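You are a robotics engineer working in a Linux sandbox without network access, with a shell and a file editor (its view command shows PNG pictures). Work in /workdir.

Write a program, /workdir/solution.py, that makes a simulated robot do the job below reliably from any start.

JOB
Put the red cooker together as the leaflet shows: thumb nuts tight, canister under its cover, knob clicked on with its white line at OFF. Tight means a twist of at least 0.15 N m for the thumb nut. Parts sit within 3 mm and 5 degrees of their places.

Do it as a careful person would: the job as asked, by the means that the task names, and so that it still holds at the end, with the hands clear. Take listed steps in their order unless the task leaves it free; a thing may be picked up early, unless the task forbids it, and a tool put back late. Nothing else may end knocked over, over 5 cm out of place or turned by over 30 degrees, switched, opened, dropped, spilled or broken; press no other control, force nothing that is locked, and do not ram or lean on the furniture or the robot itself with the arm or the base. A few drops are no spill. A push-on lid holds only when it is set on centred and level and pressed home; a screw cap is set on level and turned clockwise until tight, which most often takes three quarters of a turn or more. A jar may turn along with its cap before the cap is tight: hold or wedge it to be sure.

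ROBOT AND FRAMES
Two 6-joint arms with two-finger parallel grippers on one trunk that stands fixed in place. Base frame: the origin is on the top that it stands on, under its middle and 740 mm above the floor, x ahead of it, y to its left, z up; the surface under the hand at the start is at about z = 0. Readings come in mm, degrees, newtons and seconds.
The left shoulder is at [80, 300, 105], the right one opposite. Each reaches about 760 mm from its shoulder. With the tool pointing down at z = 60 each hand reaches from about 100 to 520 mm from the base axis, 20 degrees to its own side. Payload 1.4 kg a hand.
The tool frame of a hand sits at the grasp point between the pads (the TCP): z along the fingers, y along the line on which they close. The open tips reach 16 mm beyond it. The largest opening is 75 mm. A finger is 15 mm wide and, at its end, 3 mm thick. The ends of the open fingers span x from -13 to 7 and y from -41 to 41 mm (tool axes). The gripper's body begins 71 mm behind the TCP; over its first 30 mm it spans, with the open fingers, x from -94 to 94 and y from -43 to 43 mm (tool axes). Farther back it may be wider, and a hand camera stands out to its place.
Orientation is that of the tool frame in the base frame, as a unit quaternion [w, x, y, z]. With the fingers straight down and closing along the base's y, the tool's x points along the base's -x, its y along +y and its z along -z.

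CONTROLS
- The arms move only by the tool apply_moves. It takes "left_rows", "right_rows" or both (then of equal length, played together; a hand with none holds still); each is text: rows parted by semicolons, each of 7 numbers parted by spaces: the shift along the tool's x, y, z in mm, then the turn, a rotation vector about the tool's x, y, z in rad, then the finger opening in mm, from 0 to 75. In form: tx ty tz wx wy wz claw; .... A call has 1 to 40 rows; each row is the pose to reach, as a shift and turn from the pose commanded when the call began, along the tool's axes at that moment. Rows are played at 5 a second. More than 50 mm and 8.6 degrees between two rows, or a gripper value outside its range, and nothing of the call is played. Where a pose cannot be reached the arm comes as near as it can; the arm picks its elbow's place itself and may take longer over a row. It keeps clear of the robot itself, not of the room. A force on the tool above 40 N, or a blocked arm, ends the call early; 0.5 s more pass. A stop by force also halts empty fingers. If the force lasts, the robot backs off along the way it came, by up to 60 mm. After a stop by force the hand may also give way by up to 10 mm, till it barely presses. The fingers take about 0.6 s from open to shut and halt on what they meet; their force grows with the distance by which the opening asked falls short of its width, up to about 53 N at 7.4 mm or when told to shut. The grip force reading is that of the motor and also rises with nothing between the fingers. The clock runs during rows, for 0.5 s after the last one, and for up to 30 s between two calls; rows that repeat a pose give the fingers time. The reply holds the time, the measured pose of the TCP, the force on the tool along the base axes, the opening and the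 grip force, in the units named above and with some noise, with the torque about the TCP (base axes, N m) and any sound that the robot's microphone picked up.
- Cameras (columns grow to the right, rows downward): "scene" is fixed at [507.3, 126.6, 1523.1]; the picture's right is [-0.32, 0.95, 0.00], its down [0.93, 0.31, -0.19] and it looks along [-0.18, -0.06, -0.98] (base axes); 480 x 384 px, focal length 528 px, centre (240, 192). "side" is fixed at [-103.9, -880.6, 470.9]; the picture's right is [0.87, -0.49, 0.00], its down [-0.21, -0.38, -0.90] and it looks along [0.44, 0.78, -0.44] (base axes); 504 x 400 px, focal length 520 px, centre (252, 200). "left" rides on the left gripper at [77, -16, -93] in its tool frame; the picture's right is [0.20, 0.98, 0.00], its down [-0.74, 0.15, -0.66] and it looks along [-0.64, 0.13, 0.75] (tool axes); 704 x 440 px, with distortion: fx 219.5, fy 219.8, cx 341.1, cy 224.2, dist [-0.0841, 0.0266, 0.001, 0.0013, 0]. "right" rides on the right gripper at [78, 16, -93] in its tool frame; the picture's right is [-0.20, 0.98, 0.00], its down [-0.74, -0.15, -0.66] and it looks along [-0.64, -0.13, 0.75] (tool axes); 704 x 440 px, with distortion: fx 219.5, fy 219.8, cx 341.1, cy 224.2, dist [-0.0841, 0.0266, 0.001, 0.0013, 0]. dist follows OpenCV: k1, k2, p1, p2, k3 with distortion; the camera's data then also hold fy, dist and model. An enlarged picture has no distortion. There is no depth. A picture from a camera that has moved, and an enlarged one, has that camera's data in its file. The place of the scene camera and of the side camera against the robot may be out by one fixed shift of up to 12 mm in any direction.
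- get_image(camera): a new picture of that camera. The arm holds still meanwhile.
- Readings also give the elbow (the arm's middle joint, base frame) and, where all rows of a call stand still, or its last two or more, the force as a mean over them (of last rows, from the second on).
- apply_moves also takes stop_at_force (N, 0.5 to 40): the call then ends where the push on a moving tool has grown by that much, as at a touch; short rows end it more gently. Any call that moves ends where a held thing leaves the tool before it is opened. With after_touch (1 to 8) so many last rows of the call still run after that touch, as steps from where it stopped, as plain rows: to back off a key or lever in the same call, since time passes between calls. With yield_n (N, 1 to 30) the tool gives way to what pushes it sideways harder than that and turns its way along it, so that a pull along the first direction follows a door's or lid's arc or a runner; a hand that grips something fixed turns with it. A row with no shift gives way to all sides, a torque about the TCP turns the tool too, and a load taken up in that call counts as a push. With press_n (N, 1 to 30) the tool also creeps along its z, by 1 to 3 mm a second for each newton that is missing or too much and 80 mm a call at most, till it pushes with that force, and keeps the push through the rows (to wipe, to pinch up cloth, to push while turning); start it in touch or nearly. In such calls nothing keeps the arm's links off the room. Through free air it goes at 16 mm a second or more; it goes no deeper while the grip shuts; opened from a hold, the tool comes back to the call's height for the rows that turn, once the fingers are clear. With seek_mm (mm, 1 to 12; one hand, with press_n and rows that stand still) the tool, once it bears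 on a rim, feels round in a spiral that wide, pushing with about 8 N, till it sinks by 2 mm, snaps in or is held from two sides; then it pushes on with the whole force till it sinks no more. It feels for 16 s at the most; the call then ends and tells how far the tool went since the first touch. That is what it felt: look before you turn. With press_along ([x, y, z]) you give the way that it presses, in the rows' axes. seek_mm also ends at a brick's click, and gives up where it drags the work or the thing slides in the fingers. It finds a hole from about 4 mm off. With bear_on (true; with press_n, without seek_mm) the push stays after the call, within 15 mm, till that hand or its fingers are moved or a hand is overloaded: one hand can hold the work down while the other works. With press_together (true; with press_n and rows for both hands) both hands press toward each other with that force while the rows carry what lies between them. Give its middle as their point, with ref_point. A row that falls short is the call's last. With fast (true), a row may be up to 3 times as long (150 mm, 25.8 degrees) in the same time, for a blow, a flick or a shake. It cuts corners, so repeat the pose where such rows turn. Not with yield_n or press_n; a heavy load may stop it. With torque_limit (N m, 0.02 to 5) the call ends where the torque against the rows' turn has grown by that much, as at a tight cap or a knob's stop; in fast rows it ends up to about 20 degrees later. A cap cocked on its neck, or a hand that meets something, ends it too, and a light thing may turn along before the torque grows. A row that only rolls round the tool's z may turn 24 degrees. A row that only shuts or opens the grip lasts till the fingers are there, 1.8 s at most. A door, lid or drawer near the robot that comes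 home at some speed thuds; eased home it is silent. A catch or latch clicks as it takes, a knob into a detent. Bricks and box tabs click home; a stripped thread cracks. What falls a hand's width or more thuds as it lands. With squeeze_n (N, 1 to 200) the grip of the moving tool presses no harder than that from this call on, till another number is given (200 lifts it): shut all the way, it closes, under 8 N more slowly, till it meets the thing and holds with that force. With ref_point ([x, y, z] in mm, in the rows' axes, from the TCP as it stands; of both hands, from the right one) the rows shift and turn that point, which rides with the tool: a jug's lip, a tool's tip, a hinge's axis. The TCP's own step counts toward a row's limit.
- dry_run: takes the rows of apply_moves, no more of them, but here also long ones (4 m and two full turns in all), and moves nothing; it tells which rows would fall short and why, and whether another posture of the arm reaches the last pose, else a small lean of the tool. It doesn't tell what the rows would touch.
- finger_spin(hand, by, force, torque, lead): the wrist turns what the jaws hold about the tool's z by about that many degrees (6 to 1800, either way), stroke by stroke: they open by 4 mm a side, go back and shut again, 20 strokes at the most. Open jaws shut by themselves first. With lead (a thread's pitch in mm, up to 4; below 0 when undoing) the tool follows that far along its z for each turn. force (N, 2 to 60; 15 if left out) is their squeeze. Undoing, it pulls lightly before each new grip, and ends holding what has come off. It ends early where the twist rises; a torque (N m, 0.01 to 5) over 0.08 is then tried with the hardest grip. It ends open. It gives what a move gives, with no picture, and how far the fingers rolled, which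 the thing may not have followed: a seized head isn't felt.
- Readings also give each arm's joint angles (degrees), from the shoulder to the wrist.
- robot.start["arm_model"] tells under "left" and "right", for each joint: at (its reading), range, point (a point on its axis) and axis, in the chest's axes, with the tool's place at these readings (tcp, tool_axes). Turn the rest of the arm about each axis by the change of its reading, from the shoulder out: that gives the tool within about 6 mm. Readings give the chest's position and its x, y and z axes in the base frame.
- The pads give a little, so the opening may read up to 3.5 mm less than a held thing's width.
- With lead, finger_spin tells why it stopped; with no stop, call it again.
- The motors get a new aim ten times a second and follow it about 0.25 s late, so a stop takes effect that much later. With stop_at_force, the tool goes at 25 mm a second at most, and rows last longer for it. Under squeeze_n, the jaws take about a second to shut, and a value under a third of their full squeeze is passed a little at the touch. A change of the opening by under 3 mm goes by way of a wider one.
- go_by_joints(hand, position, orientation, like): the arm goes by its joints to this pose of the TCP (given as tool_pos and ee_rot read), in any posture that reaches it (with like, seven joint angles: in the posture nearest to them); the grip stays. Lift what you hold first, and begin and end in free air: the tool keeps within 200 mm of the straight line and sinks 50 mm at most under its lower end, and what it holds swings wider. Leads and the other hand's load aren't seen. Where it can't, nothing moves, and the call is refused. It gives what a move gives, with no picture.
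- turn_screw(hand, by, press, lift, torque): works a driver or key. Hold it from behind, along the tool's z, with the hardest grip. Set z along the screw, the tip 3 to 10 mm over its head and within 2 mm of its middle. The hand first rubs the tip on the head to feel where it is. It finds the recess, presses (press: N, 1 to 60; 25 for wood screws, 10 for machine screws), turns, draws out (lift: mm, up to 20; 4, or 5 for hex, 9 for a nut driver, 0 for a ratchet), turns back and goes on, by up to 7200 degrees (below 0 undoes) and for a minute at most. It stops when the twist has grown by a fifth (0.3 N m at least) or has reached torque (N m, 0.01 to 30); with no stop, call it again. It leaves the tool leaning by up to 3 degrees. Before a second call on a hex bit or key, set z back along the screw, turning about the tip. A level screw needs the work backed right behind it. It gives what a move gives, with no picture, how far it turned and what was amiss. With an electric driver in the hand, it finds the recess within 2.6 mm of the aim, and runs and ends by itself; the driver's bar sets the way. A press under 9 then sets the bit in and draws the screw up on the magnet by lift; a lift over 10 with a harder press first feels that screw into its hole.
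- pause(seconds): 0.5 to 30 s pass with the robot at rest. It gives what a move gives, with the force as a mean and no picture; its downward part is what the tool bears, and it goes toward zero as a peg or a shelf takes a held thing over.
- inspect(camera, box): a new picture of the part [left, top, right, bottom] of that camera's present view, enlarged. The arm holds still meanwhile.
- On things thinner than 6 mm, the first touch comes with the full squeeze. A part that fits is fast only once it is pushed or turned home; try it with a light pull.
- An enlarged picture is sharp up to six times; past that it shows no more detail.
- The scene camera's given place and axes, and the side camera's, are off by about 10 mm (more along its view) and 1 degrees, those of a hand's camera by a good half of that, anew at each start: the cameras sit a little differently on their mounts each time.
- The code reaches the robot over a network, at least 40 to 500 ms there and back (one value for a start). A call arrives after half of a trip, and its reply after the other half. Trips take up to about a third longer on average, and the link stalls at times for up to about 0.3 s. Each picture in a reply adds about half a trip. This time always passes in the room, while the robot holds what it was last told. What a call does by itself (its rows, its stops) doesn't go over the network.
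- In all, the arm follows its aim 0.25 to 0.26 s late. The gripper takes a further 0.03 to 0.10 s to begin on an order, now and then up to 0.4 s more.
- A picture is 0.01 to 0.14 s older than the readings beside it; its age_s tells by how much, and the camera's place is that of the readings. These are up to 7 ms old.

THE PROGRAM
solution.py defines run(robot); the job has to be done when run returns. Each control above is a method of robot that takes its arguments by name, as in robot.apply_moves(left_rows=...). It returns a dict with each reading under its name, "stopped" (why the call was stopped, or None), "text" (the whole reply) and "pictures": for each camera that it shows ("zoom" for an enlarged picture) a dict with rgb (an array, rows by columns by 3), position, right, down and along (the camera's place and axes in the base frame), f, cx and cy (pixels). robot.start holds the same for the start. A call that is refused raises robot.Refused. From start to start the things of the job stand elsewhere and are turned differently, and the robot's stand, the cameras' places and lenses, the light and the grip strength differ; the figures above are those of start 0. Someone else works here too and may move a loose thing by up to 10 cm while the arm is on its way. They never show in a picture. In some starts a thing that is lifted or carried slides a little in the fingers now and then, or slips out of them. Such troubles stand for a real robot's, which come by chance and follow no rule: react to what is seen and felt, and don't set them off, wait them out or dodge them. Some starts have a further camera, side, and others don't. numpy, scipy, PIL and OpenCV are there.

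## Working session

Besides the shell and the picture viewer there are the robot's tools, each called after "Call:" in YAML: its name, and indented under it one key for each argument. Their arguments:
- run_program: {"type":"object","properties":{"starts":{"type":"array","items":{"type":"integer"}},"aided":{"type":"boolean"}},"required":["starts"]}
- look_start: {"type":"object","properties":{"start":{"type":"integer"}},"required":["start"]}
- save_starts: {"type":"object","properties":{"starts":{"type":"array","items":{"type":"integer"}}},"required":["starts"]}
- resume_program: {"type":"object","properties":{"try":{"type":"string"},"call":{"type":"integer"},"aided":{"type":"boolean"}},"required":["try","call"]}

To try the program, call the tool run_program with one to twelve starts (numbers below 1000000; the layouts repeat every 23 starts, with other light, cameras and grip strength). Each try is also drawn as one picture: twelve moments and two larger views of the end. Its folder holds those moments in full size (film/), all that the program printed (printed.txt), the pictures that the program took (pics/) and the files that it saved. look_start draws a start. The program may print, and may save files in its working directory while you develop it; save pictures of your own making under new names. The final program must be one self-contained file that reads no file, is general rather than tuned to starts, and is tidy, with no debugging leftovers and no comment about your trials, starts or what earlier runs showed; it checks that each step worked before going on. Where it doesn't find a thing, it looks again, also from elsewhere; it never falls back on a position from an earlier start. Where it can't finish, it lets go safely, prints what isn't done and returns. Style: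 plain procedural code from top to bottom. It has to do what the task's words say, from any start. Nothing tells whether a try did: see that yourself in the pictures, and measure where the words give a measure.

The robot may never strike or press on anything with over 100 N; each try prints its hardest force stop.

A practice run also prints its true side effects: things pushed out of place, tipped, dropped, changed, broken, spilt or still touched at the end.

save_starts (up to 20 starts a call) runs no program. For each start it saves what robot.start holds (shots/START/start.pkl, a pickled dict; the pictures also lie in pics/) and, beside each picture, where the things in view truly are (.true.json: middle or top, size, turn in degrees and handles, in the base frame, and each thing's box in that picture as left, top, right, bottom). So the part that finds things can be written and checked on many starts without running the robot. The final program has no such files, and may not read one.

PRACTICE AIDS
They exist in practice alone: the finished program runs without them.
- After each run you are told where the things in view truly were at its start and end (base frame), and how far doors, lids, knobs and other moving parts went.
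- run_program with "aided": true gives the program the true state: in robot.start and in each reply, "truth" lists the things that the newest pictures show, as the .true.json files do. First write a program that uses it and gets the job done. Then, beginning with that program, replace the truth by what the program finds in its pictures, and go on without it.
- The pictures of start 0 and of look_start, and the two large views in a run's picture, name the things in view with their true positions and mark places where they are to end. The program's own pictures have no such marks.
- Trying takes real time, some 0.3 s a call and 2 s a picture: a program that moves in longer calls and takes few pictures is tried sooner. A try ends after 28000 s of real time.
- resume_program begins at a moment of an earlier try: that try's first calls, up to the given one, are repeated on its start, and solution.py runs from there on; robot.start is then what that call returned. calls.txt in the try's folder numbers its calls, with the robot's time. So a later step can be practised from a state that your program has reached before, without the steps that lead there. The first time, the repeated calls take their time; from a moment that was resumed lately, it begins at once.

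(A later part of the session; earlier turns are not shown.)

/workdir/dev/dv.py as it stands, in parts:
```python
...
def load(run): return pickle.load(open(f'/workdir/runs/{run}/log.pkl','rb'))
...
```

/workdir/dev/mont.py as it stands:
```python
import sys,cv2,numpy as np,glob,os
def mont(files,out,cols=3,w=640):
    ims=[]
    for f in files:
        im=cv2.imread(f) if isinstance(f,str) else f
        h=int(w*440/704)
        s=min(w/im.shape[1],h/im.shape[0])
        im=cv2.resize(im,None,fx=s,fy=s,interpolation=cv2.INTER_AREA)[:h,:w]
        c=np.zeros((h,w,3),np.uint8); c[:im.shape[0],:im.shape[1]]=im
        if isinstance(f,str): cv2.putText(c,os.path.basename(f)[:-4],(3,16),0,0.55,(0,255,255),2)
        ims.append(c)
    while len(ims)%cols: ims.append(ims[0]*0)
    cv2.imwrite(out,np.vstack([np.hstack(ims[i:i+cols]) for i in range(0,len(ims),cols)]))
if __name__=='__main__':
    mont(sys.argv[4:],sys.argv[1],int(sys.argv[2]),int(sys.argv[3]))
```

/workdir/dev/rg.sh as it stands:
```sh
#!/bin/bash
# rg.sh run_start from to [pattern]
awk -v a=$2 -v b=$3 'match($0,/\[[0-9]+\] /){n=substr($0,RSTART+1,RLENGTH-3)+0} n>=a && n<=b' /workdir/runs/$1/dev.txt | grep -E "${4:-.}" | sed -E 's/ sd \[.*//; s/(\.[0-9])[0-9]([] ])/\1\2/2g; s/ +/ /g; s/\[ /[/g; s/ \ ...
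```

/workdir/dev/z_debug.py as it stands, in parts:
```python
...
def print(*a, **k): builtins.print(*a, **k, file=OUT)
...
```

```bash
cd /workdir; ls runs/003_start4 runs/003_start4/pics runs/004_start2/pics | head -100; ls dev; sed -n '/^def snap/,/^def /p' src/g_look.py; sed -n '/^def find_leaflet/,/^def /p' src/h_survey.py
```

```text
runs/003_start4:
pics

runs/003_start4/pics:
000_left.json
000_left.png
000_right.json
000_right.png
000_scene.json
000_scene.png
000_side.json
000_side.png

runs/004_start2/pics:
000_left.json
000_left.png
000_right.json
000_right.png
000_scene.json
000_scene.png
000_side.json
000_side.png
001_zoom.json
001_zoom.png
002_zoom.json
002_zoom.png
003_zoom.json
003_zoom.png
004_zoom.json
004_zoom.png
005_zoom.json
005_zoom.png
006_zoom.json
006_zoom.png
007_zoom.json
007_zoom.png
008_zoom.json
008_zoom.png
ba.py
bi.py
bj.py
cmp.awk
cov.py
dv.py
e1.py
e2.py
e3.py
e30.py
e31.py
e32.py
e33.py
e34.py
e4.py
e5.py
e6.py
ed.py
en.py
f1.py
f10.py
f2.py
f3.py
f4.py
f5.py
f6.py
f7.py
f8.py
f9.py
fpar.pkl
g1.py
g2.py
g3.py
g4.py
h1.py
h2.py
h3.py
h4.py
ih.py
k1.py
k2.py
k3.py
m1.py
m2.py
m3.py
m4.py
m5.py
m6.py
m7.py
mont.py
ov.py
ov2.py
p1.py
p10.py
p11.py
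p12.py
p13.py
p14.py
p15.py
p2.py
p20.py
p21.py
p22.py
p23.py
p24.py
p25.py
p26.py
p27.py
p28.py
p29.py
p3.py
p30.py
p4.py
p40.py
p41.py
p42.py
p43.py
p44.py
p45.py
p46.py
p5.py
p50.py
p51.py
p52.py
p53.py
p54.py
p55.py
p56.py
p57.py
p58.py
p6.py
p7.py
p8.py
p9.py
pb.py
q1.py
q2.py
q3.py
q4.py
q5.py
r1.py
r2.py
r3.py
r4.py
rg.sh
s1.py
sd.py
sim.py
sl.py
sm.sh
st.py
story.py
t1.py
t2.py
t3.py
t4.py
t5.py
tr.py
x0.py
x1.py
x2.py
x30.py
x31.py
xl.py
z_debug.py
def snap(arm, points, border=0.0):
    """A picture that takes in the points and a border of so many mm round them. A stretched arm first comes to rest."""
    if arm and arm.swaying:
        ask('pause', seconds=2)
        arm.swaying = False
    lens = cell.lenses[arm.name if arm else 'scene']
    size = np.array(lens['rgb'].shape[1::-1])
    seen = carry(inv(eye_of(arm)), points)
    rays = np.concatenate([(seen[:, :2] + b) / np.maximum(seen[:, 2:], 20) for b in (border, -border)])
    rays = np.clip(rays, [-1.7, -1.1], [1.7, 0.55 if arm else 1.1])
    k1, k2 = lens.get('dist', np.zeros(2))[:2]
    square = (rays ** 2).sum(1, keepdims=True)
    pixels = np.clip([lens['cx'], lens['cy']] + lens['f'] * rays * (1 + k1 * square + k2 * square ** 2), 0, size)
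    half = size / 2 * max((np.ptp(pixels, axis=0) / size).max(), 0.2)
    middle = np.clip((pixels.min(0) + pixels.max(0)) / 2, half, size - half)
    return picture_of(arm, np.r_[middle - half, middle + half])


def whole_view(arm):
def find_leaflet():
    corners = np.array([(0, -210, 1), (193, -210, 265), (193, 210, 265), (0, 210, 1)])
    card = merge(*[line(a, b, 6) for a, b in zip(corners, np.roll(corners, 1, 0))])
    fit = sight(whole_view(None), card, [shift(530, cell.middle)], 70, stiffness((50, 50, 1), 0.2))
    if fit.score > 0.35:
        cell.middle = fit.T[1, 3]


def follow_cooker():
```

```bash
cd /workdir; cat src/g_look.py; cat src/b_fit.py
```

```text
# ---------------------------------------------------------------- looking

def eye_of(arm):
    """The true pose of a hand's camera or, with no arm, of the scene camera."""
    return tool(arm) @ arm.mount if arm else cell.scene


def eye_for(view):
    """Where a picture was taken from, by what is known now."""
    return pose_at(view.arm, view.read) @ view.arm.mount if view.arm else cell.scene


def picture_of(arm, box):
    """An enlarged picture, with the camera's true pose and with the pieces of the robot that screen its view."""
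    reply = call('inspect', camera=arm.name if arm else 'scene', box=[int(v) for v in box])
    view = make_view(reply['pictures']['zoom'])
    if arm:
        arm.read = view.read = joints_for(arm.side, view.T @ inv(arm.given_mount))
        view.screens = hulls_at(finger_hulls(finger_gap(arm)), inv(arm.mount))
    else:
        limbs = [balls for a in cell.arms for balls in body_at(a, a.read, hand_balls(a.side, a.gap))]
        view.screens = hulls_at(merge(*map(wrapped, limbs)), inv(cell.scene))
    view.arm, view.T = arm, eye_of(arm)
    return view


def snap(arm, points, border=0.0):
    """A picture that takes in the points and a border of so many mm round them. A stretched arm first comes to rest."""
    if arm and arm.swaying:
        ask('pause', seconds=2)
        arm.swaying = False
    lens = cell.lenses[arm.name if arm else 'scene']
    size = np.array(lens['rgb'].shape[1::-1])
    seen = carry(inv(eye_of(arm)), points)
    rays = np.concatenate([(seen[:, :2] + b) / np.maximum(seen[:, 2:], 20) for b in (border, -border)])
    rays = np.clip(rays, [-1.7, -1.1], [1.7, 0.55 if arm else 1.1])
    k1, k2 = lens.get('dist', np.zeros(2))[:2]
    square = (rays ** 2).sum(1, keepdims=True)
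    pixels = np.clip([lens['cx'], lens['cy']] + lens['f'] * rays * (1 + k1 * square + k2 * square ** 2), 0, size)
    half = size / 2 * max((np.ptp(pixels, axis=0) / size).max(), 0.2)
    middle = np.clip((pixels.min(0) + pixels.max(0)) / 2, half, size - half)
    return picture_of(arm, np.r_[middle - half, middle + half])


def whole_view(arm):
    return snap(arm, carry(eye_of(arm), [[-170, -110, 100], [170, 110, 100]]))


def blockers_in(view, things=()):
    hulls = list(view.screens)
    for thing in things:
        held = view.arm and view.arm.held is thing
        hulls += hulls_at(thing.kind.shape, inv(view.arm.mount) @ view.arm.grip if held else inv(view.T) @ thing.T, 1.0)
    return hulls


def sight(view, m, guesses, reach, trust, behind=(), keep=5):
    """Fit a model within reach mm of any of the guesses. Gives its best pose, how well that matches, and how firmly."""
    blockers = blockers_in(view, behind)
    guesses = [inv(view.T) @ T for T in guesses]
    pixels = min(reach * view.f / max(carry(guesses[0], m.points.mean(0))[2], 100), 130)
    starts = [(score, T, guess) for guess in guesses for score, T in slide(view, m, guess, pixels, blockers, 2)]
    starts = sorted(starts, key=lambda start: -start[0])[:keep] + [(0, guesses[0], guesses[0])]
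    fits = []
    for _, T, guess in starts:
        T, firmness = refine(view, m, T, (14, 9, 5, 3, 2) if pixels > 20 else (7, 4, 3, 2), blockers, guess, trust)
        score, length = match(view, m, T, blockers)
        fits.append(Record(score=score, length=length, T=view.T @ T, seen=T, firmness=firmness))
    return max(fits, key=lambda fit: fit.score)


def showing(kind, T):
    """A part's model at rest. An upright prong has its foot hidden in a socket."""
    return portion(kind.shape, lambda points: points[:, 2] > PRONG.entry) if on_edge(kind, T) else kind.shape


def by_holes(view, T, behind=()):
    """The pan's pose, or that pose after a quarter turn if its two holes show there."""
    holes = portion(PAN.shape, lambda points: abs(points[:, :2]).min(1) > 50)
    holes = portion(holes, lambda points: abs(points[:, :2]).max(1) < 70)
    here, across = [sight(view, holes, [T @ D], 2, stiffness(1, 0.3), behind, keep=1).score for D in (EYE, ACROSS)]
    return T @ ACROSS if across > max(here + 0.1, 0.35) else T


def over_cooker(point):
    return cell.cooker and (abs(carry(inv(cell.cooker.T), point) - COOKER.middle)[:2] < [158, 120]).all()


def mounted():
    return [thing for thing in cell.things if thing.place is not None]


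def loose(kind):
    return [thing for thing in cell.things if thing.kind is kind and thing.place is None]


def holder_of(kind, seat):
    return next((thing for thing in mounted() if thing.kind is kind and norm((thing.place - seat)[:3, 3]) < 20), None)


def assembly():
    return merge(COOKER.shape, *[moved(thing.kind.shape, thing.place) for thing in mounted()])


def set_cooker(T):
    cell.cooker.T = T
    for thing in mounted():
        thing.T = T @ thing.place


# ---------------------------------------------------------------- calibration

def find_fingers(arm):
    """Work out where the camera sits on the hand from how it sees the fingers."""
    m = finger_edges(finger_gap(arm))
    view = snap(arm, carry(tool(arm), m.points), 12)
    view.screens = []
    guesses = [view.T @ shift(z=depth) @ inv(arm.mount) for depth in range(-18, 19, 3)]
    return sight(view, m, guesses, 14, stiffness(6, 0.4), keep=8)


def weigh(fit, mm, degrees):
    """The square root of a fit's information matrix, allowing for a further error of so many mm and degrees."""
    spread = np.linalg.inv(fit.firmness + stiffness(50, 10)) + np.linalg.inv(stiffness(mm, degrees))
    return np.linalg.cholesky(np.linalg.inv(spread)).T


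def adjust(sightings):
    """Find the cooker's pose, the arms' errors and the cameras' poses that agree best with the sightings."""
    first = cell.cooker.T
    spread = np.r_[100, 100, 20, 12, 12, 20, [0.02] * 3, np.tile(np.repeat([0.8, 3, 4, 0.4, 0.004], 3), 2)]
    roots = [weigh(fit, 1, 0.3) if view.arm else weigh(fit, (2, 2, 6), (3, 3, 0.3)) for view, fit in sightings]

    def misses(x, weights):
        v = x * spread
        set_cooker(shift(*first[:2, 3] + v[:2]) @ turn(2, yaw_of(first) + v[2]))
        cell.scene = cell.given_scene @ from_twist(v[3:9])
        for arm, own in zip(cell.arms, (v[9:24], v[24:])):
            arm.offsets, arm.mount = own[:6], from_twist(own[9:]) @ arm.seen_mount
            arm.drift = own[6:9] + (links(arm.side, READY)[-1] - links(arm.side, READY + arm.offsets)[-1])[:3, 3]
        return np.concatenate([x] + [weight * root @ to_twist(inv(eye_for(view) @ fit.seen) @ cell.cooker.T)
                                     for (view, fit), root, weight in zip(sightings, roots, weights)])

    x, even = np.zeros(len(spread)), np.ones(len(sightings))
    weights = even
    for _ in range(4):
        x = least_squares(misses, x, method='lm', ftol=1e-3, args=(weights,)).x
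        weights = 1 / np.hypot(1, norm(misses(x, even)[len(x):].reshape(-1, 6)) / 4)


def lookouts(arm, points, count):
    """Postures, as unlike each other as can be, from which a hand's camera sees most of the points."""
    packed, hand, screen = obstacles(), bulk(arm), hulls_at(finger_hulls(75), inv(arm.mount))
    x, y = points.mean(0)[:2] - [60, 300 * arm.side]
    bearing = -arm.side * np.degrees(np.arctan2(y, x))
    found, bounds = [], ([bearing - 25, -25, 35, 45, 70, -100], [bearing + 25, 55, 115, 83, 110, 100])
    for q in cell.random.uniform(*bounds, (4000, 6)):
        T = pose_at(arm, q)
        if 150 < T[2, 3] < 260 and T[2, 2] < -0.6:
            seen = carry(inv(T @ arm.mount), points)
            inside = (abs(seen[:, 0]) < 1.2 * seen[:, 2]) & (abs(seen[:, 1] + 0.25 * seen[:, 2]) < 0.7 * seen[:, 2])
            share = np.mean(inside & ~hidden(screen, seen, np.zeros(3)))
            if share > 0.3 and leeway(q).min() > 3 and min(np.subtract(room(arm, q, hand, packed), [50, 20])) > 0:
                found.append((share - norm(seen).mean() / 1500, q))
    found = np.array([q for _, q in sorted(found, key=lambda f: -f[0])[:8 * count]])
    chosen = list(found[:1])
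    while 0 < len(chosen) < min(count, len(found)):
        chosen.append(found[norm((found[:, None] - chosen) * [1, 1, 1, 1, 2, 0.4]).min(1).argmax()])
    return chosen


def round_the_cooker(arm, count):
    """Postures from which a hand's camera sees the cooker."""
    postures = lookouts(arm, carry(cell.cooker.T, COOKER.shape.points[::10]), count)
    if len(postures) < 2:
        raise Setback(f'the {arm.name} hand camera gets no view of the cooker')
    return postures


def calibrate_mount(arm):
    """Look at the fingers against several backgrounds until two views agree."""
    fits = []
    for q in round_the_cooker(arm, 5):
        travel(arm, q, 40)
        fits.append(find_fingers(arm))
        best = max(fits, key=lambda fit: fit.score)
        if sum(norm(fit.seen[:3, 3] - best.seen[:3, 3]) < 1.2 for fit in fits) > 1:
            break
    arm.mount = arm.seen_mount = inv(best.seen)


def calibrate(arm, sightings):
    """Learn the arm's errors from views of the cooker, searching less widely as the views come to agree."""
    calibrate_mount(arm)
    views = []
    for q in round_the_cooker(arm, 7):
        travel(arm, q, 40)
        ask('pause', seconds=0.5)
        views.append(snap(arm, carry(cell.cooker.T, COOKER.corners), 30))
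    fits, doubt, centre = [Record(score=0.0)] * len(views), 1.0, shift(*COOKER.middle)
    for _ in range(7):
        for k, view in enumerate(views):
            view.T = eye_for(view)
            swings = cell.random.normal(0, doubt, (int(50 * doubt), 6)) * [15, 15, 12, 0.05, 0.05, 0.05]
            guesses = [cell.cooker.T @ centre @ from_twist(v) @ inv(centre) for v in (np.zeros(6), *swings)]
            fit = sight(view, COOKER.shape, guesses, 45 * doubt, stiffness(30, 6))
            fit = sight(view, COOKER.shape, [fit.T], 4, stiffness(10, 2), keep=1)
            fits[k], view.slopes = max(fits[k], fit, key=lambda f: f.score), {}
        least = max(0.42, (0.75 + 0.15 * doubt) * sorted(fit.score for fit in fits)[-2])
        good = [(view, fit) for view, fit in zip(views, fits) if fit.score > least]
        adjust(sightings + good)
        doubt *= 0.35 if len(good) > 1 else 1
        if doubt < 0.1:
            return sightings + good
    raise Setback(f'the {arm.name} hand camera does not make out the cooker')


# ---------------------------------------------------------------- pictures and model fitting

def make_view(picture):
    """A picture without distortion, with the camera's pose as the robot gives it."""
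    T = shift(*picture['position'])
    T[:3, :3] = Rotation.from_matrix(np.c_[picture['right'], picture['down'], picture['along']]).as_matrix()
    rgb = np.ascontiguousarray(picture['rgb'])
    return Record(rgb=rgb, T=T, f=picture['f'], centre=np.array([picture['cx'], picture['cy']]) - 0.5,
                  size=np.array(rgb.shape[1::-1]), slopes={})


def project(view, points):
    """Pixels of points given in the camera's frame."""
    return view.centre + view.f * points[..., :2] / np.maximum(points[..., 2:], 1e-3)


def slopes(view, blur):
    """Per pixel: the colour gradient's outer product in units of the grain, and the brightness gradient."""
    if blur not in view.slopes:
        smooth = cv2.GaussianBlur(np.sqrt(view.rgb.astype(np.float32) + 4), (0, 0), blur)
        gx, gy = cv2.Scharr(smooth, -1, 1, 0), cv2.Scharr(smooth, -1, 0, 1)
        ones = np.ones((1, 3), np.float32)
        tensor = cv2.merge([cv2.transform(a * b, ones) for a, b in ((gx, gx), (gx, gy), (gy, gy))])
        grain = np.median(tensor[::3, ::3, 0] + tensor[::3, ::3, 2]) + (0.6 / blur) ** 2
        view.slopes[blur] = tensor / np.float32(grain), cv2.merge([cv2.transform(g, ones) for g in (gx, gy)])
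    return view.slopes[blur]


def edge_strength(view, blur, pixels, normals, lit):
    """How steep the picture is across each normal at the pixels, and how well that marks an edge (0 to 1)."""
    t, g = [cv2.remap(layer, pixels.astype(np.float32), None, cv2.INTER_LINEAR) for layer in slopes(view, blur)]
    nx, ny = normals[:, :1].astype(np.float32), normals[:, 1:].astype(np.float32)
    across = np.maximum(t[..., 0] * nx * nx + 2 * t[..., 1] * nx * ny + t[..., 2] * ny * ny, 0)
    aligned = np.square(np.square(across / (t[..., 0] + t[..., 2] + 1e-6)))
    right_way = lit[:, None] * (g[..., 0] * nx + g[..., 1] * ny) <= 0
    return np.sqrt(across), across / (across + 25) * aligned * right_way


def visible_edges(view, m, T, blockers=()):
    """The edge points of a model at pose T in the camera's frame that show, past the blockers' hulls."""
    eye = inv(T)[:3, 3]
    e = edges_from(m, eye)
    seen = carry(T, e.points)
    pixels = project(view, seen)
    along = project(view, seen + 0.1 * e.ways @ T[:3, :3].T) - pixels
    k = np.flatnonzero((seen[:, 2] > 25) & (pixels > 3).all(1) & (pixels < view.size - 4).all(1))
    k = k[~hidden(m.hulls, e.points[k], eye)]
    k = k[~hidden(blockers, seen[k], np.zeros(3))]
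    return Record(points=e.points[k], pixels=pixels[k], normals=unit(along[k]) @ [[0, 1], [-1, 0]],
                  weights=np.minimum(1, 10 * norm(along[k]) * e.steps[k] / 4), lit=e.lit[k])


def edge_peaks(view, edges, reach, blur):
    """The best few edges in the picture across each model edge: their offsets in pixels and their worth."""
    spacing = max(1.0, blur * 0.7)
    offsets = np.arange(-np.ceil(reach / spacing) - 1, np.ceil(reach / spacing) + 2) * spacing
    steep, worth = edge_strength(view, blur, edges.pixels[:, None] + offsets[:, None] * edges.normals[:, None],
                                 edges.normals, edges.lit)
    before, here, after = steep[:, :-2], steep[:, 1:-1], steep[:, 2:]
    worth = worth[:, 1:-1] * ((here > before) & (here >= after))
    places = offsets[1:-1] + spacing * np.clip(0.5 * (after - before) / (2 * here - before - after + 1e-6), -1, 1)
    best = np.argsort(-worth, axis=1)[:, :4]
    return np.take_along_axis(places, best, 1), np.take_along_axis(worth, best, 1)


def match(view, m, T, blockers=(), reach=1.5):
    """The share of the model's visible edges that the picture confirms, and their length."""
    edges = visible_edges(view, m, T, blockers)
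    if len(edges.points) < 8:
        return 0.0, 0.0
    places, worth = edge_peaks(view, edges, 2 * reach, 1.2)
    return np.average((worth * np.exp(-0.5 * (places / reach) ** 2)).max(1), weights=edges.weights, returned=True)


def slide(view, m, T, reach, blockers=(), count=1):
    """Swing the model about the camera, by up to reach pixels, to where its edges match best."""
    edges = visible_edges(view, m, T, blockers)
    if len(edges.points) < 8:
        return [(0.0, T)]
    blur = 1.2 if reach <= 24 else 2.0 if reach <= 60 else 3.5
    grid = np.arange(-(reach // (1.3 * blur)), reach // (1.3 * blur) + 1) * 1.3 * blur
    shifts = np.stack(np.meshgrid(grid, grid), -1).reshape(-1, 2)
    k = np.unique(np.linspace(0, len(edges.points) - 1, 250).astype(int))
    worth = edge_strength(view, blur, edges.pixels[k, None] + shifts, edges.normals[k], edges.lit[k])[1]
    scores = (edges.weights[k] @ worth / edges.weights[k].sum()).reshape(len(grid), -1)
    peaks = np.where(scores >= cv2.dilate(scores, np.ones((3, 3))), scores, 0).ravel()
    middle = edges.pixels.mean(0) - view.centre
    return [(peaks[i], swing(np.r_[middle, view.f], np.r_[middle + shifts[i], view.f]) @ T)
            for i in np.argsort(-peaks)[:count]]


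def stiffness(mm, degrees):
    """The information matrix of a twist known to within so many mm and degrees (one value or three of each)."""
    return np.diag(np.r_[np.ones(3) * mm, np.radians(np.ones(3) * degrees)] ** -2.0)


def refine(view, m, T, reaches=(12, 6, 3), blockers=(), prior=None, trust=None):
    """Fit the model's pose in the camera's frame to the edges. Gives the pose and its information matrix."""
    prior = T if prior is None else prior
    trust = stiffness(20, 10) if trust is None else trust
    normal_matrix = np.zeros((6, 6))
    for reach in reaches:
        edges = visible_edges(view, m, T, blockers)
        if len(edges.points) < 8:
            break
        places, worth = edge_peaks(view, edges, reach, 2.0 if reach > 8 else 1.2)
        for spread in reach * np.array([0.6, 0.5, 0.4, 0.33, 0.28]):
            seen = carry(T, edges.points)
            misses = places - ((project(view, seen) - edges.pixels) * edges.normals).sum(1)[:, None]
            votes = worth * np.exp(-0.5 * (misses / spread) ** 2)
            total = votes.sum(1)
            miss = (votes * misses).sum(1) / (total + 1e-9)
            weight = edges.weights * total / (total + 0.25) / (1.5 + spread) ** 2
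            pull = view.f / seen[:, 2:] * np.c_[edges.normals, -(edges.normals * seen[:, :2]).sum(1) / seen[:, 2]]
            pull = pull @ T[:3, :3]
            J = np.c_[pull, np.cross(edges.points, pull)]
            normal_matrix = J.T @ (J * weight[:, None])
            T = T @ from_twist(np.linalg.solve(normal_matrix + trust,
                                               J.T @ (weight * miss) + trust @ to_twist(inv(T) @ prior)))
    return T, normal_matrix
```

```bash
cd /workdir/dev; W=200 ./rg.sh 035_start169 870 896 '.' 2>/dev/null | head -60 || true; cd ..; W=200 dev/rg.sh 035_start169 870 896 '.' | head -70; cat dev/ov2.py
```

```text
[870] sink left -0.2 [0.0, 0.6, 2.9] [-1.12 -1.3]
[871] gap 0 -> 49.0 51.2
[873] look_in_hand 0.65 d [-0.5 0.2 -1.1] a [-0.4 -0. -0.4]
[873] look_in_hand 0.66 d [-0.5 0.1 -1.3] a [-0.5 -0. -0.6]
[873] look_in_hand 0.63 d [-0.6 0.2 -0.8] a [-0.5 -4.6 -0.5]
[875] look_at_cooker 0.53 d [1.6 1.1 0.] a [-0.3 0.0 0.4]
[876] look_in_hand 0.69 d [0.1 0.0 -0.0] a [0.0 -0. 0.0]
[876] look_in_hand 0.69 d [0.2 0.0 -0.0] a [0.0 0. 0.0]
[876] look_in_hand 0.69 d [0.1 0.1 -0.0] a [0.1 -0.1 0.0]
[878] look_at_cooker 0.51 d [-0.4 0.9 1.2] a [-0.1 -0.1 0.1]
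[879] look_in_hand 0.69 d [0.0 0.2 -0.2] a [0.1 -0. -0.0]
[879] look_in_hand 0.69 d [0.1 0.3 -0.4] a [0.3 -0.1 0.0]
[879] look_in_hand 0.68 d [0.0 0.3 -0.4] a [0.3 0.3 0.0]
[881] swoop [0.37 -0.2 1.0 0.3 -0.3 -0.2]
[883] sink left -0.3 [7.2, -3.2, -0.4] [-0.63 0.1]
[885] edge_over [-0.43 -0.2 -0.7]
[890] sink left 1.2 [3.9, -4.2, 7.8] [-0.47 0.0]
[891] look_at_cooker 0.46 d [-1.0 1.2 -2.4] a [-0.1 -0.0 0.0]
[892] look_in_hand 0.70 d [-0. -0.0 0.2] a [-0.2 0. -0.1]
[892] look_in_hand 0.70 d [0.0 -0.1 0.2] a [-0.3 -0.1 -0.1]
[892] look_in_hand 0.70 d [-0.0 -0.1 0.3] a [-0.4 0.1 -0.1]
[892] off_seat [1.73 2.4 0.5] [-0.1 -1.7 1.6 -0.5 0.0 0.1] [([443.0, 94.0, 42.0], 18.0, 8)]
[893] gap 55 -> 55.0 0.2
[895] look_at_cooker 0.50 d [0.3 -0.8 0.6] a [0.4 0.2 -0.1]
[896] sits 0.42 d [-0.6 0.7 1.3] a [-0.6 -0. -0.1]
[896] sits 0.65 d [0.1 -1.6 1.7] a [0.2 -3.1 -0.0]
[896] off_seat [1.7 1.99 0.2] [-0.4 -1.6 1.7 0.2 -3.1 -0.0] [([443.0, 93.0, 41.0], 18.0, 18)]
[896] TRUE [([344.0, 34.0, 42.0], 18.0, 0, {}), ([443.0, 93.0, 41.0], 18.0, 18, {})]
[896] PLAN canister cover right cost 3.9 from [452.7 -312.2 -1.98] tilt 0 to [443.6 97.2 66.] seated True lean 30 w 55.6 t=3674 cpu=510
[870] sink left -0.2 [0.0, 0.6, 2.9] [-1.12 -1.3]
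[871] gap 0 -> 49.0 51.2
[873] look_in_hand 0.65 d [-0.5 0.2 -1.1] a [-0.4 -0. -0.4]
[873] look_in_hand 0.66 d [-0.5 0.1 -1.3] a [-0.5 -0. -0.6]
[873] look_in_hand 0.63 d [-0.6 0.2 -0.8] a [-0.5 -4.6 -0.5]
[875] look_at_cooker 0.53 d [1.6 1.1 0.] a [-0.3 0.0 0.4]
[876] look_in_hand 0.69 d [0.1 0.0 -0.0] a [0.0 -0. 0.0]
[876] look_in_hand 0.69 d [0.2 0.0 -0.0] a [0.0 0. 0.0]
[876] look_in_hand 0.69 d [0.1 0.1 -0.0] a [0.1 -0.1 0.0]
[878] look_at_cooker 0.51 d [-0.4 0.9 1.2] a [-0.1 -0.1 0.1]
[879] look_in_hand 0.69 d [0.0 0.2 -0.2] a [0.1 -0. -0.0]
[879] look_in_hand 0.69 d [0.1 0.3 -0.4] a [0.3 -0.1 0.0]
[879] look_in_hand 0.68 d [0.0 0.3 -0.4] a [0.3 0.3 0.0]
[881] swoop [0.37 -0.2 1.0 0.3 -0.3 -0.2]
[883] sink left -0.3 [7.2, -3.2, -0.4] [-0.63 0.1]
[885] edge_over [-0.43 -0.2 -0.7]
[890] sink left 1.2 [3.9, -4.2, 7.8] [-0.47 0.0]
[891] look_at_cooker 0.46 d [-1.0 1.2 -2.4] a [-0.1 -0.0 0.0]
[892] look_in_hand 0.70 d [-0. -0.0 0.2] a [-0.2 0. -0.1]
[892] look_in_hand 0.70 d [0.0 -0.1 0.2] a [-0.3 -0.1 -0.1]
[892] look_in_hand 0.70 d [-0.0 -0.1 0.3] a [-0.4 0.1 -0.1]
[892] off_seat [1.73 2.4 0.5] [-0.1 -1.7 1.6 -0.5 0.0 0.1] [([443.0, 94.0, 42.0], 18.0, 8)]
[893] gap 55 -> 55.0 0.2
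[895] look_at_cooker 0.50 d [0.3 -0.8 0.6] a [0.4 0.2 -0.1]
[896] sits 0.42 d [-0.6 0.7 1.3] a [-0.6 -0. -0.1]
[896] sits 0.65 d [0.1 -1.6 1.7] a [0.2 -3.1 -0.0]
[896] off_seat [1.7 1.99 0.2] [-0.4 -1.6 1.7 0.2 -3.1 -0.0] [([443.0, 93.0, 41.0], 18.0, 18)]
[896] TRUE [([344.0, 34.0, 42.0], 18.0, 0, {}), ([443.0, 93.0, 41.0], 18.0, 18, {})]
[896] PLAN canister cover right cost 3.9 from [452.7 -312.2 -1.98] tilt 0 to [443.6 97.2 66.] seated True lean 30 w 55.6 t=3674 cpu=510
import sys,pickle,cv2,glob,numpy as np
from mont import mont
# ov2.py cols width run:call.k ... (k-th fit of that call, p = plain)
ims=[]
for spec in sys.argv[3:]:
    run,calls=spec.split(':'); run=glob.glob(f'/workdir/runs/{run}')[0]
    L=pickle.load(open(run+'/log.pkl','rb'))
    Z=sorted(glob.glob(run+'/pics/*zoom.png'),key=lambda s:int(s.split('/')[-1].split('_')[0])); C=[e[0] for e in L if e[1]=='inspect' and 'refused' not in e[3]]; Z=dict(zip(C,Z[-len(C):]))
    for n in calls.split(','):
        n,k=n.split('.'); n=int(n)
        im=cv2.resize((255*(cv2.imread(Z[n])/255.)**.7).astype(np.uint8),None,fx=2,fy=2,interpolation=cv2.INTER_CUBIC)
        fits=[e for e in L if e[0]==n and e[1]=='fit']; fits=[] if k=='p' else [fits[int(c)] for c in k]
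        for e,c in zip(fits,((0,255,0),(255,0,255),(0,255,255))):
            for p in e[3]['px']: cv2.circle(im,tuple(np.round(((p+.5)*2-.5)*4).astype(int).tolist()),7,c,-1,cv2.LINE_AA,2)
        cv2.putText(im,'%s:%d '%(run.split('start')[-1],n)+' '.join('%s %.2f'%(e[2],e[3]['score']) for e in fits),(5,34),0,1.2,(0,255,255),3); ims.append(im)
mont(ims,'/workdir/tmp/a.png',int(sys.argv[1]),int(sys.argv[2]))
```

```bash
cd /workdir/dev; python3 ov2.py 2 900 '035_start169:891.0,892.0,895.0,896.1'
```

```text
(no output)
```

View /workdir/tmp/a.png

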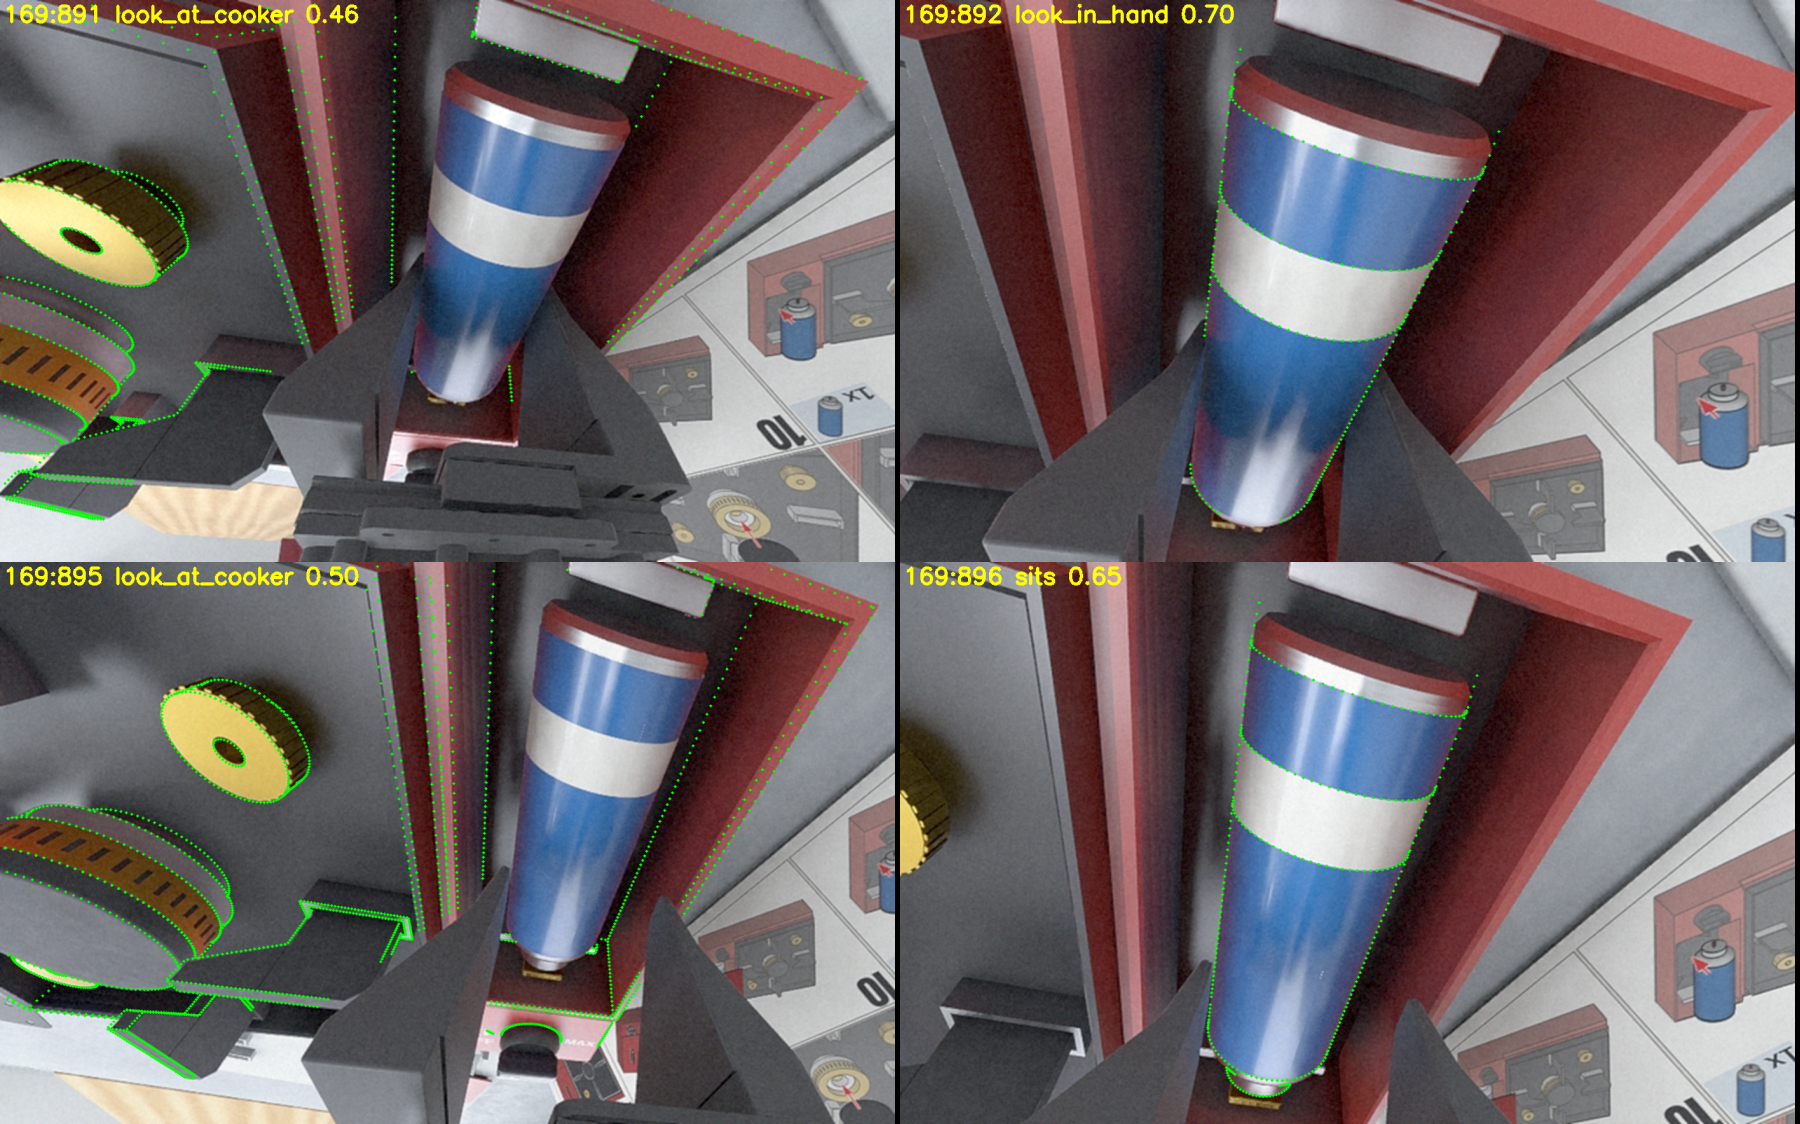

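```bash
cd /workdir/dev; cat dv.py; cat ../src/a_geom.py | sed -n '95,210p'; python3 - <<'E'
import json,glob,collections
c=collections.Counter()
for f in glob.glob('/workdir/shots/*/pics/*.true.json'):
    d=json.load(open(f))
    d=d if isinstance(d,list) else d.get('things',d)
    for t in d:
        if 'canister' in t['name']: c[(t['name'],str(t.get('size')))]+=1
print(c)
print([t for t in d if 'gas' in t['name']])
E
```

```text
import pickle,glob,sys,os
os.environ.setdefault('OPENBLAS_NUM_THREADS','1')
for _f in sorted(glob.glob('/workdir/src/[a-y]_*.py')): exec(compile(open(_f).read(),_f,'exec'))
from mont import mont
np.set_printoptions(precision=2,suppress=True,linewidth=200)
def draw(view,m,T,blockers=(),im=None,col=(0,255,0),s=2):
    if im is None: im=cv2.resize((255*(view.rgb[...,::-1]/255.)**0.7).astype(np.uint8),None,fx=s,fy=s,interpolation=cv2.INTER_CUBIC)
    e=visible_edges(view,m,T,blockers)
    for p in e.pixels: cv2.circle(im,tuple(np.round(((p+.5)*s-.5)*4).astype(int).tolist()),5,col,-1,cv2.LINE_AA,2)
    return im
def load(run): return pickle.load(open(f'/workdir/runs/{run}/log.pkl','rb'))
def truth_pose(L,name,k=0):
    t=[t for t in L[0][2]['truth'] if t['name']==name][k]
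    return shift(*t['centre'][:2],t['centre'][2]-t['size'][2]/2 if name!='red cooker' else 0)@turn(2,t['yaw'])
def zooms(L):
    out=[];last=None
    for i,(n,k,r) in enumerate(L):
        if 'left_tool_pos' in r: last=r
        if n=='inspect':
            v=make_view(r['pictures']['zoom']); v.cam=k['camera']; v.r=last; v.i=i; v.box=k['box']; out.append(v)
    return out
def toolpose(r,h):
    q=r[h+'_ee_rot']; T=shift(*r[h+'_tool_pos']); T[:3,:3]=Rotation.from_quat([*q[1:],q[0]]).as_matrix(); return T
def ortho(view,T,x0,x1,y0,y1,z,s=4,grid=10):
    X,Y=np.meshgrid(np.arange(x0,x1,1/s),np.arange(y1,y0,-1/s))
    px=project(view,carry(T,np.stack([X,Y,X*0+z],-1))).astype(np.float32)
    im=cv2.remap((255*(view.rgb[...,::-1]/255.)**0.7).astype(np.uint8),px,None,cv2.INTER_CUBIC); o=im.copy()
    for x in range(int(np.ceil(x0/grid))*grid,int(x1),grid):
        u=int((x-x0)*s); cv2.line(o,(u,0),(u,9999),(255,255,0),1)
    for y in range(int(np.ceil(y0/grid))*grid,int(y1),grid):
        v=int((y1-y)*s); cv2.line(o,(0,v),(9999,v),(255,255,0),1)
    im=cv2.addWeighted(im,.75,o,.25,0)
    for x in range(int(np.ceil(x0/grid/2))*grid*2,int(x1),grid*2): cv2.putText(im,str(x),(int((x-x0)*s)-8,12),0,.4,(0,255,255),1)
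    for y in range(int(np.ceil(y0/grid/2))*grid*2,int(y1),grid*2): cv2.putText(im,str(y),(0,int((y1-y)*s)+4),0,.4,(0,255,255),1)
    return im

def rviews(run):
    """views of a run made with the harness, by call number"""
    run=glob.glob(f'/workdir/runs/{run}')[0]; L=pickle.load(open(run+'/log.pkl','rb'))
    Z=sorted(glob.glob(run+'/pics/*zoom.png'),key=lambda s:int(s.split('/')[-1].split('_')[0])); C=[e[0] for e in L if e[1]=='inspect' and 'refused' not in e[3]]; Z=dict(zip(C,Z[-len(C):]))
    out={}; last=None
    for e in L:
        if 'left_tool_pos' in e[3]: last=e[3]
        if e[1]=='inspect' and e[0] in Z:
            v=make_view(dict(e[3]['pictures']['zoom'],rgb=cv2.imread(Z[e[0]])[...,::-1])); v.cam=e[2]['camera']; v.r=last; v.state=e[4]; v.n=e[0]; v.given=v.T; v.who=[x[2] for x in L if x[0]==e[0] and x[1]=='fit']; out[e[0]]=v
    return L,out
class Upk(pickle.Unpickler):
    def persistent_load(self,i): return next((k for k in globals().values() if isinstance(k,Record) and getattr(k,'name',0)==i and hasattr(k,'paint')),None)
def restore(run,n=None):
    run=glob.glob(f'/workdir/runs/{run}')[0]; fs=sorted(glob.glob(run+'/ck*.pkl')); fs=[f for f in fs if n is None or int(f[-8:-4])<=n] or fs[:1]
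    vars(cell).update(Upk(open(fs[-1],'rb')).load()); cell.berth=3; cell.doubted=[]; cell.random=np.random.default_rng(0)
    for t in cell.things: t.looks=0
    for a in cell.arms: vars(a).update({**vars(make_arm(a.name,a.side)),**vars(a)})
def dress(v):
    arm=v.arm=next((a for a in cell.arms if a.name==v.cam),None); v.screens=[]; cell.reply=v.r
    if arm:
        arm.read=v.read=joints_for(arm.side,v.given@inv(arm.given_mount)); v.screens=hulls_at(finger_hulls(finger_gap(arm)),inv(arm.mount))
    v.T=eye_of(arm); return v
def tw(T): return to_twist(T)*[1,1,1,57.3,57.3,57.3]

def mosaic(run):
    """the 25 scene tiles of a run as one view (cached)"""
    run=os.path.basename(glob.glob(f'/workdir/runs/{run}')[0]); f=f'/workdir/tmp/mos_{run}.pkl'
    if os.path.exists(f): return pickle.load(open(f,'rb'))
    L=pickle.load(open(f'/workdir/runs/{run}/log.pkl','rb')); lens=L[0][3]['pictures']['scene']
    Z=sorted(glob.glob(f'/workdir/runs/{run}/pics/*zoom.png'),key=lambda s:int(s.split('/')[-1].split('_')[0]))
    im=np.zeros((1843,2304,3),np.uint8)
    I=[e for e in L if e[1]=='inspect']; k0=[e[2]['box'] for e in I].index([0,0,100,80])
    for z,e in list(zip(Z,I))[k0:k0+25]:
        p=e[3]['pictures']['zoom']; s=4.8*lens['f']/p['f']
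        M=np.array([[s,0,lens['cx']*4.8-.5-s*(p['cx']-.5)],[0,s,lens['cy']*4.8-.5-s*(p['cy']-.5)]])
        cv2.warpAffine(cv2.imread(z)[...,::-1].copy(),M,(2304,1843),im,cv2.INTER_NEAREST,cv2.BORDER_TRANSPARENT)
    out=dict(lens,rgb=im,f=4.8*lens['f'],cx=4.8*lens['cx'],cy=4.8*lens['cy']),L[0][3],[e[3] for e in L if e[0]<I[k0][0] and 'left_tool_pos' in e[3]][-1]
    pickle.dump(out,open(f,'wb')); return out
# (1 or -1) if its left or right side is known to be the brighter one.

def model(points=(), ways=(), steps=0.0, lit=0.0, cones=(), hulls=()):
    points = np.reshape(points, (-1, 3))
    each = np.ones(len(points))
    return Record(points=points, ways=np.reshape(ways, (-1, 3)), steps=steps * each, lit=lit * each,
                  cones=list(cones), hulls=list(hulls))


def merge(*models):
    arrays = [np.concatenate([getattr(m, key) for m in models]) for key in ('points', 'ways', 'steps', 'lit')]
    return model(*arrays, [c for m in models for c in m.cones], [h for m in models for h in m.hulls])


def moved(m, T):
    back = inv(T)
    return model(carry(T, m.points), m.ways @ T[:3, :3].T, m.steps, m.lit,
                 [(T @ c[0], *c[1:]) for c in m.cones], [h @ back for h in m.hulls])


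def portion(m, keep):
    """The model with only those edges whose points pass the test."""
    k, cones = keep(m.points), [c for c in m.cones if keep(c[0][None, :3, 3])[0]]
    return model(m.points[k], m.ways[k], m.steps[k], m.lit[k], cones, m.hulls)


def line(a, b, step, lit=0):
    a, b = np.array(a, float), np.array(b, float)
    n = max(1, round(norm(b - a) / step))
    along = (np.arange(n)[:, None] + 0.5) / n
    return model(a + along * (b - a), np.tile(unit(b - a), (n, 1)), step, lit)


def loop(outline, z, step, lit=0):
    return merge(*[line([*a, z], [*b, z], step, lit) for a, b in zip(outline, np.roll(outline, -1, 0))])


def solid(outline, z0, z1):
    """A prism without edges, over a convex outline that runs counter-clockwise."""
    a = np.array(outline, float)
    out = unit(np.roll(a, -1, 0) - a) @ [[0, -1], [1, 0]]
    sides = np.c_[out, np.zeros(len(a)), -(out * a).sum(1)]
    return model(hulls=[np.r_[sides, [[0, 0, 1, -z1], [0, 0, -1, z0]]]])


def cage(outline, z0, z1, step):
    return merge(loop(outline, z0, step), loop(outline, z1, step), *[line([*p, z0], [*p, z1], step) for p in outline])


def prism(outline, z0, z1, step):
    return merge(solid(outline, z0, z1), cage(outline, z0, z1, step))


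def rect(x0, x1, y0, y1):
    return [(x0, y0), (x1, y0), (x1, y1), (x0, y1)]


def walls(x0, x1, y0, y1, thick, z0, z1, step):
    """Four walls inside a rectangle."""
    inner = x0 + thick, x1 - thick, y0 + thick, y1 - thick
    sides = (x0, inner[0], y0, y1), (inner[1], x1, y0, y1), (x0, x1, y0, inner[2]), (x0, x1, inner[3], y1)
    return merge(cage(rect(x0, x1, y0, y1), z0, z1, step), cage(rect(*inner), z0, z1, step),
                 *[solid(rect(*side), z0, z1) for side in sides])


def circle(r, z, step, lit=0):
    n = max(8, round(2 * np.pi * r / step))
    a = np.arange(n) * 2 * np.pi / n
    cos, sin = np.cos(a), np.sin(a)
    return model(np.c_[r * cos, r * sin, np.full(n, z)], np.c_[-sin, cos, np.zeros(n)], step, lit)


def cone(r0, z0, r1, z1, step, rims=(0, 1)):
    a = np.arange(20) * np.pi / 10
    slope = (r1 - r0) / (z1 - z0)
    sides = np.c_[np.cos(a), np.sin(a), np.full(20, -slope), np.full(20, slope * z0 - 0.987 * r0)]
    body = model(cones=[(EYE, r0, z0, r1, z1, step)], hulls=[np.r_[sides, [[0, 0, 1, -z1], [0, 0, -1, z0]]]])
    return merge(body, *[circle(*((r0, z0), (r1, z1))[k], step) for k in rims])


def hull(points):
    return model(hulls=[np.unique(ConvexHull(points).equations.round(6), axis=0)])


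def rounded(x0, x1, y0, y1, z0, z1, r, step):
    """A box with rounded edges: these show only where they form its outline."""
    middle, half = np.array([x0 + x1, y0 + y1, z0 + z1]) / 2, np.array([x1 - x0, y1 - y0, z1 - z0]) / 2 - r
    signs = np.array([[x, y, z] for x in (-1, 1) for y in (-1, 1) for z in (-1, 1)])
    box = hull([middle + s * (half + r * axis) for s in signs for axis in np.eye(3)])
    box.cones = [(shift(*(middle + s * half)) @ swing(UP, np.eye(3)[k]), r, 0, r, 2 * half[k], step)
                 for k in range(3) for s in signs if s[k] < 0 and (k == 2 or s[2] > 0)]
    return box


def edges_from(m, eye):
    """The model's sharp edges together with its cones' outlines as seen from the eye."""
    lines = [m]
    for T, r0, z0, r1, z1, step in m.cones:
        x, y, z = carry(inv(T), eye)
        ratio = (r0 + (r1 - r0) * (z - z0) / (z1 - z0)) / max(np.hypot(x, y), 1e-6)
        if abs(ratio) < 1:
            for a in np.arctan2(y, x) + np.arccos(ratio) * np.array([1, -1]):
                ends = carry(T, [[r * np.cos(a), r * np.sin(a), h] for r, h in ((r0, z0), (r1, z1))])
                lines.append(line(*ends, step))
    return merge(*lines)


def hidden(hulls, points, eye, skin=0.15):
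    """Which points lie behind one of the hulls."""
    out = np.zeros(len(points), bool)
    for planes in hulls:
        a = planes[:, :3] @ points.T + planes[:, 3:] + skin
        b = (planes[:, :3] @ eye + planes[:, 3] + skin)[:, None]
        t = a / (a - b + 1e-12)
        out |= np.where(a > b, t, 0).max(0, initial=0) < np.where(a <= b, t, 1).min(0, initial=1)
    return out
Counter({('blue gas canister', '[50.0, 155.0, 50.0]'): 332, ('canister cover', '[94.0, 182.0, 26.0]'): 332})
[{'name': 'blue gas canister', 'centre': [417.0, -3.0, 37.0], 'size': [50.0, 155.0, 50.0], 'yaw': -92.0, 'tilt': 0, 'foot_top_z': [12.0, 62.0], 'box': [-115, 9, 75, 193]}]
```

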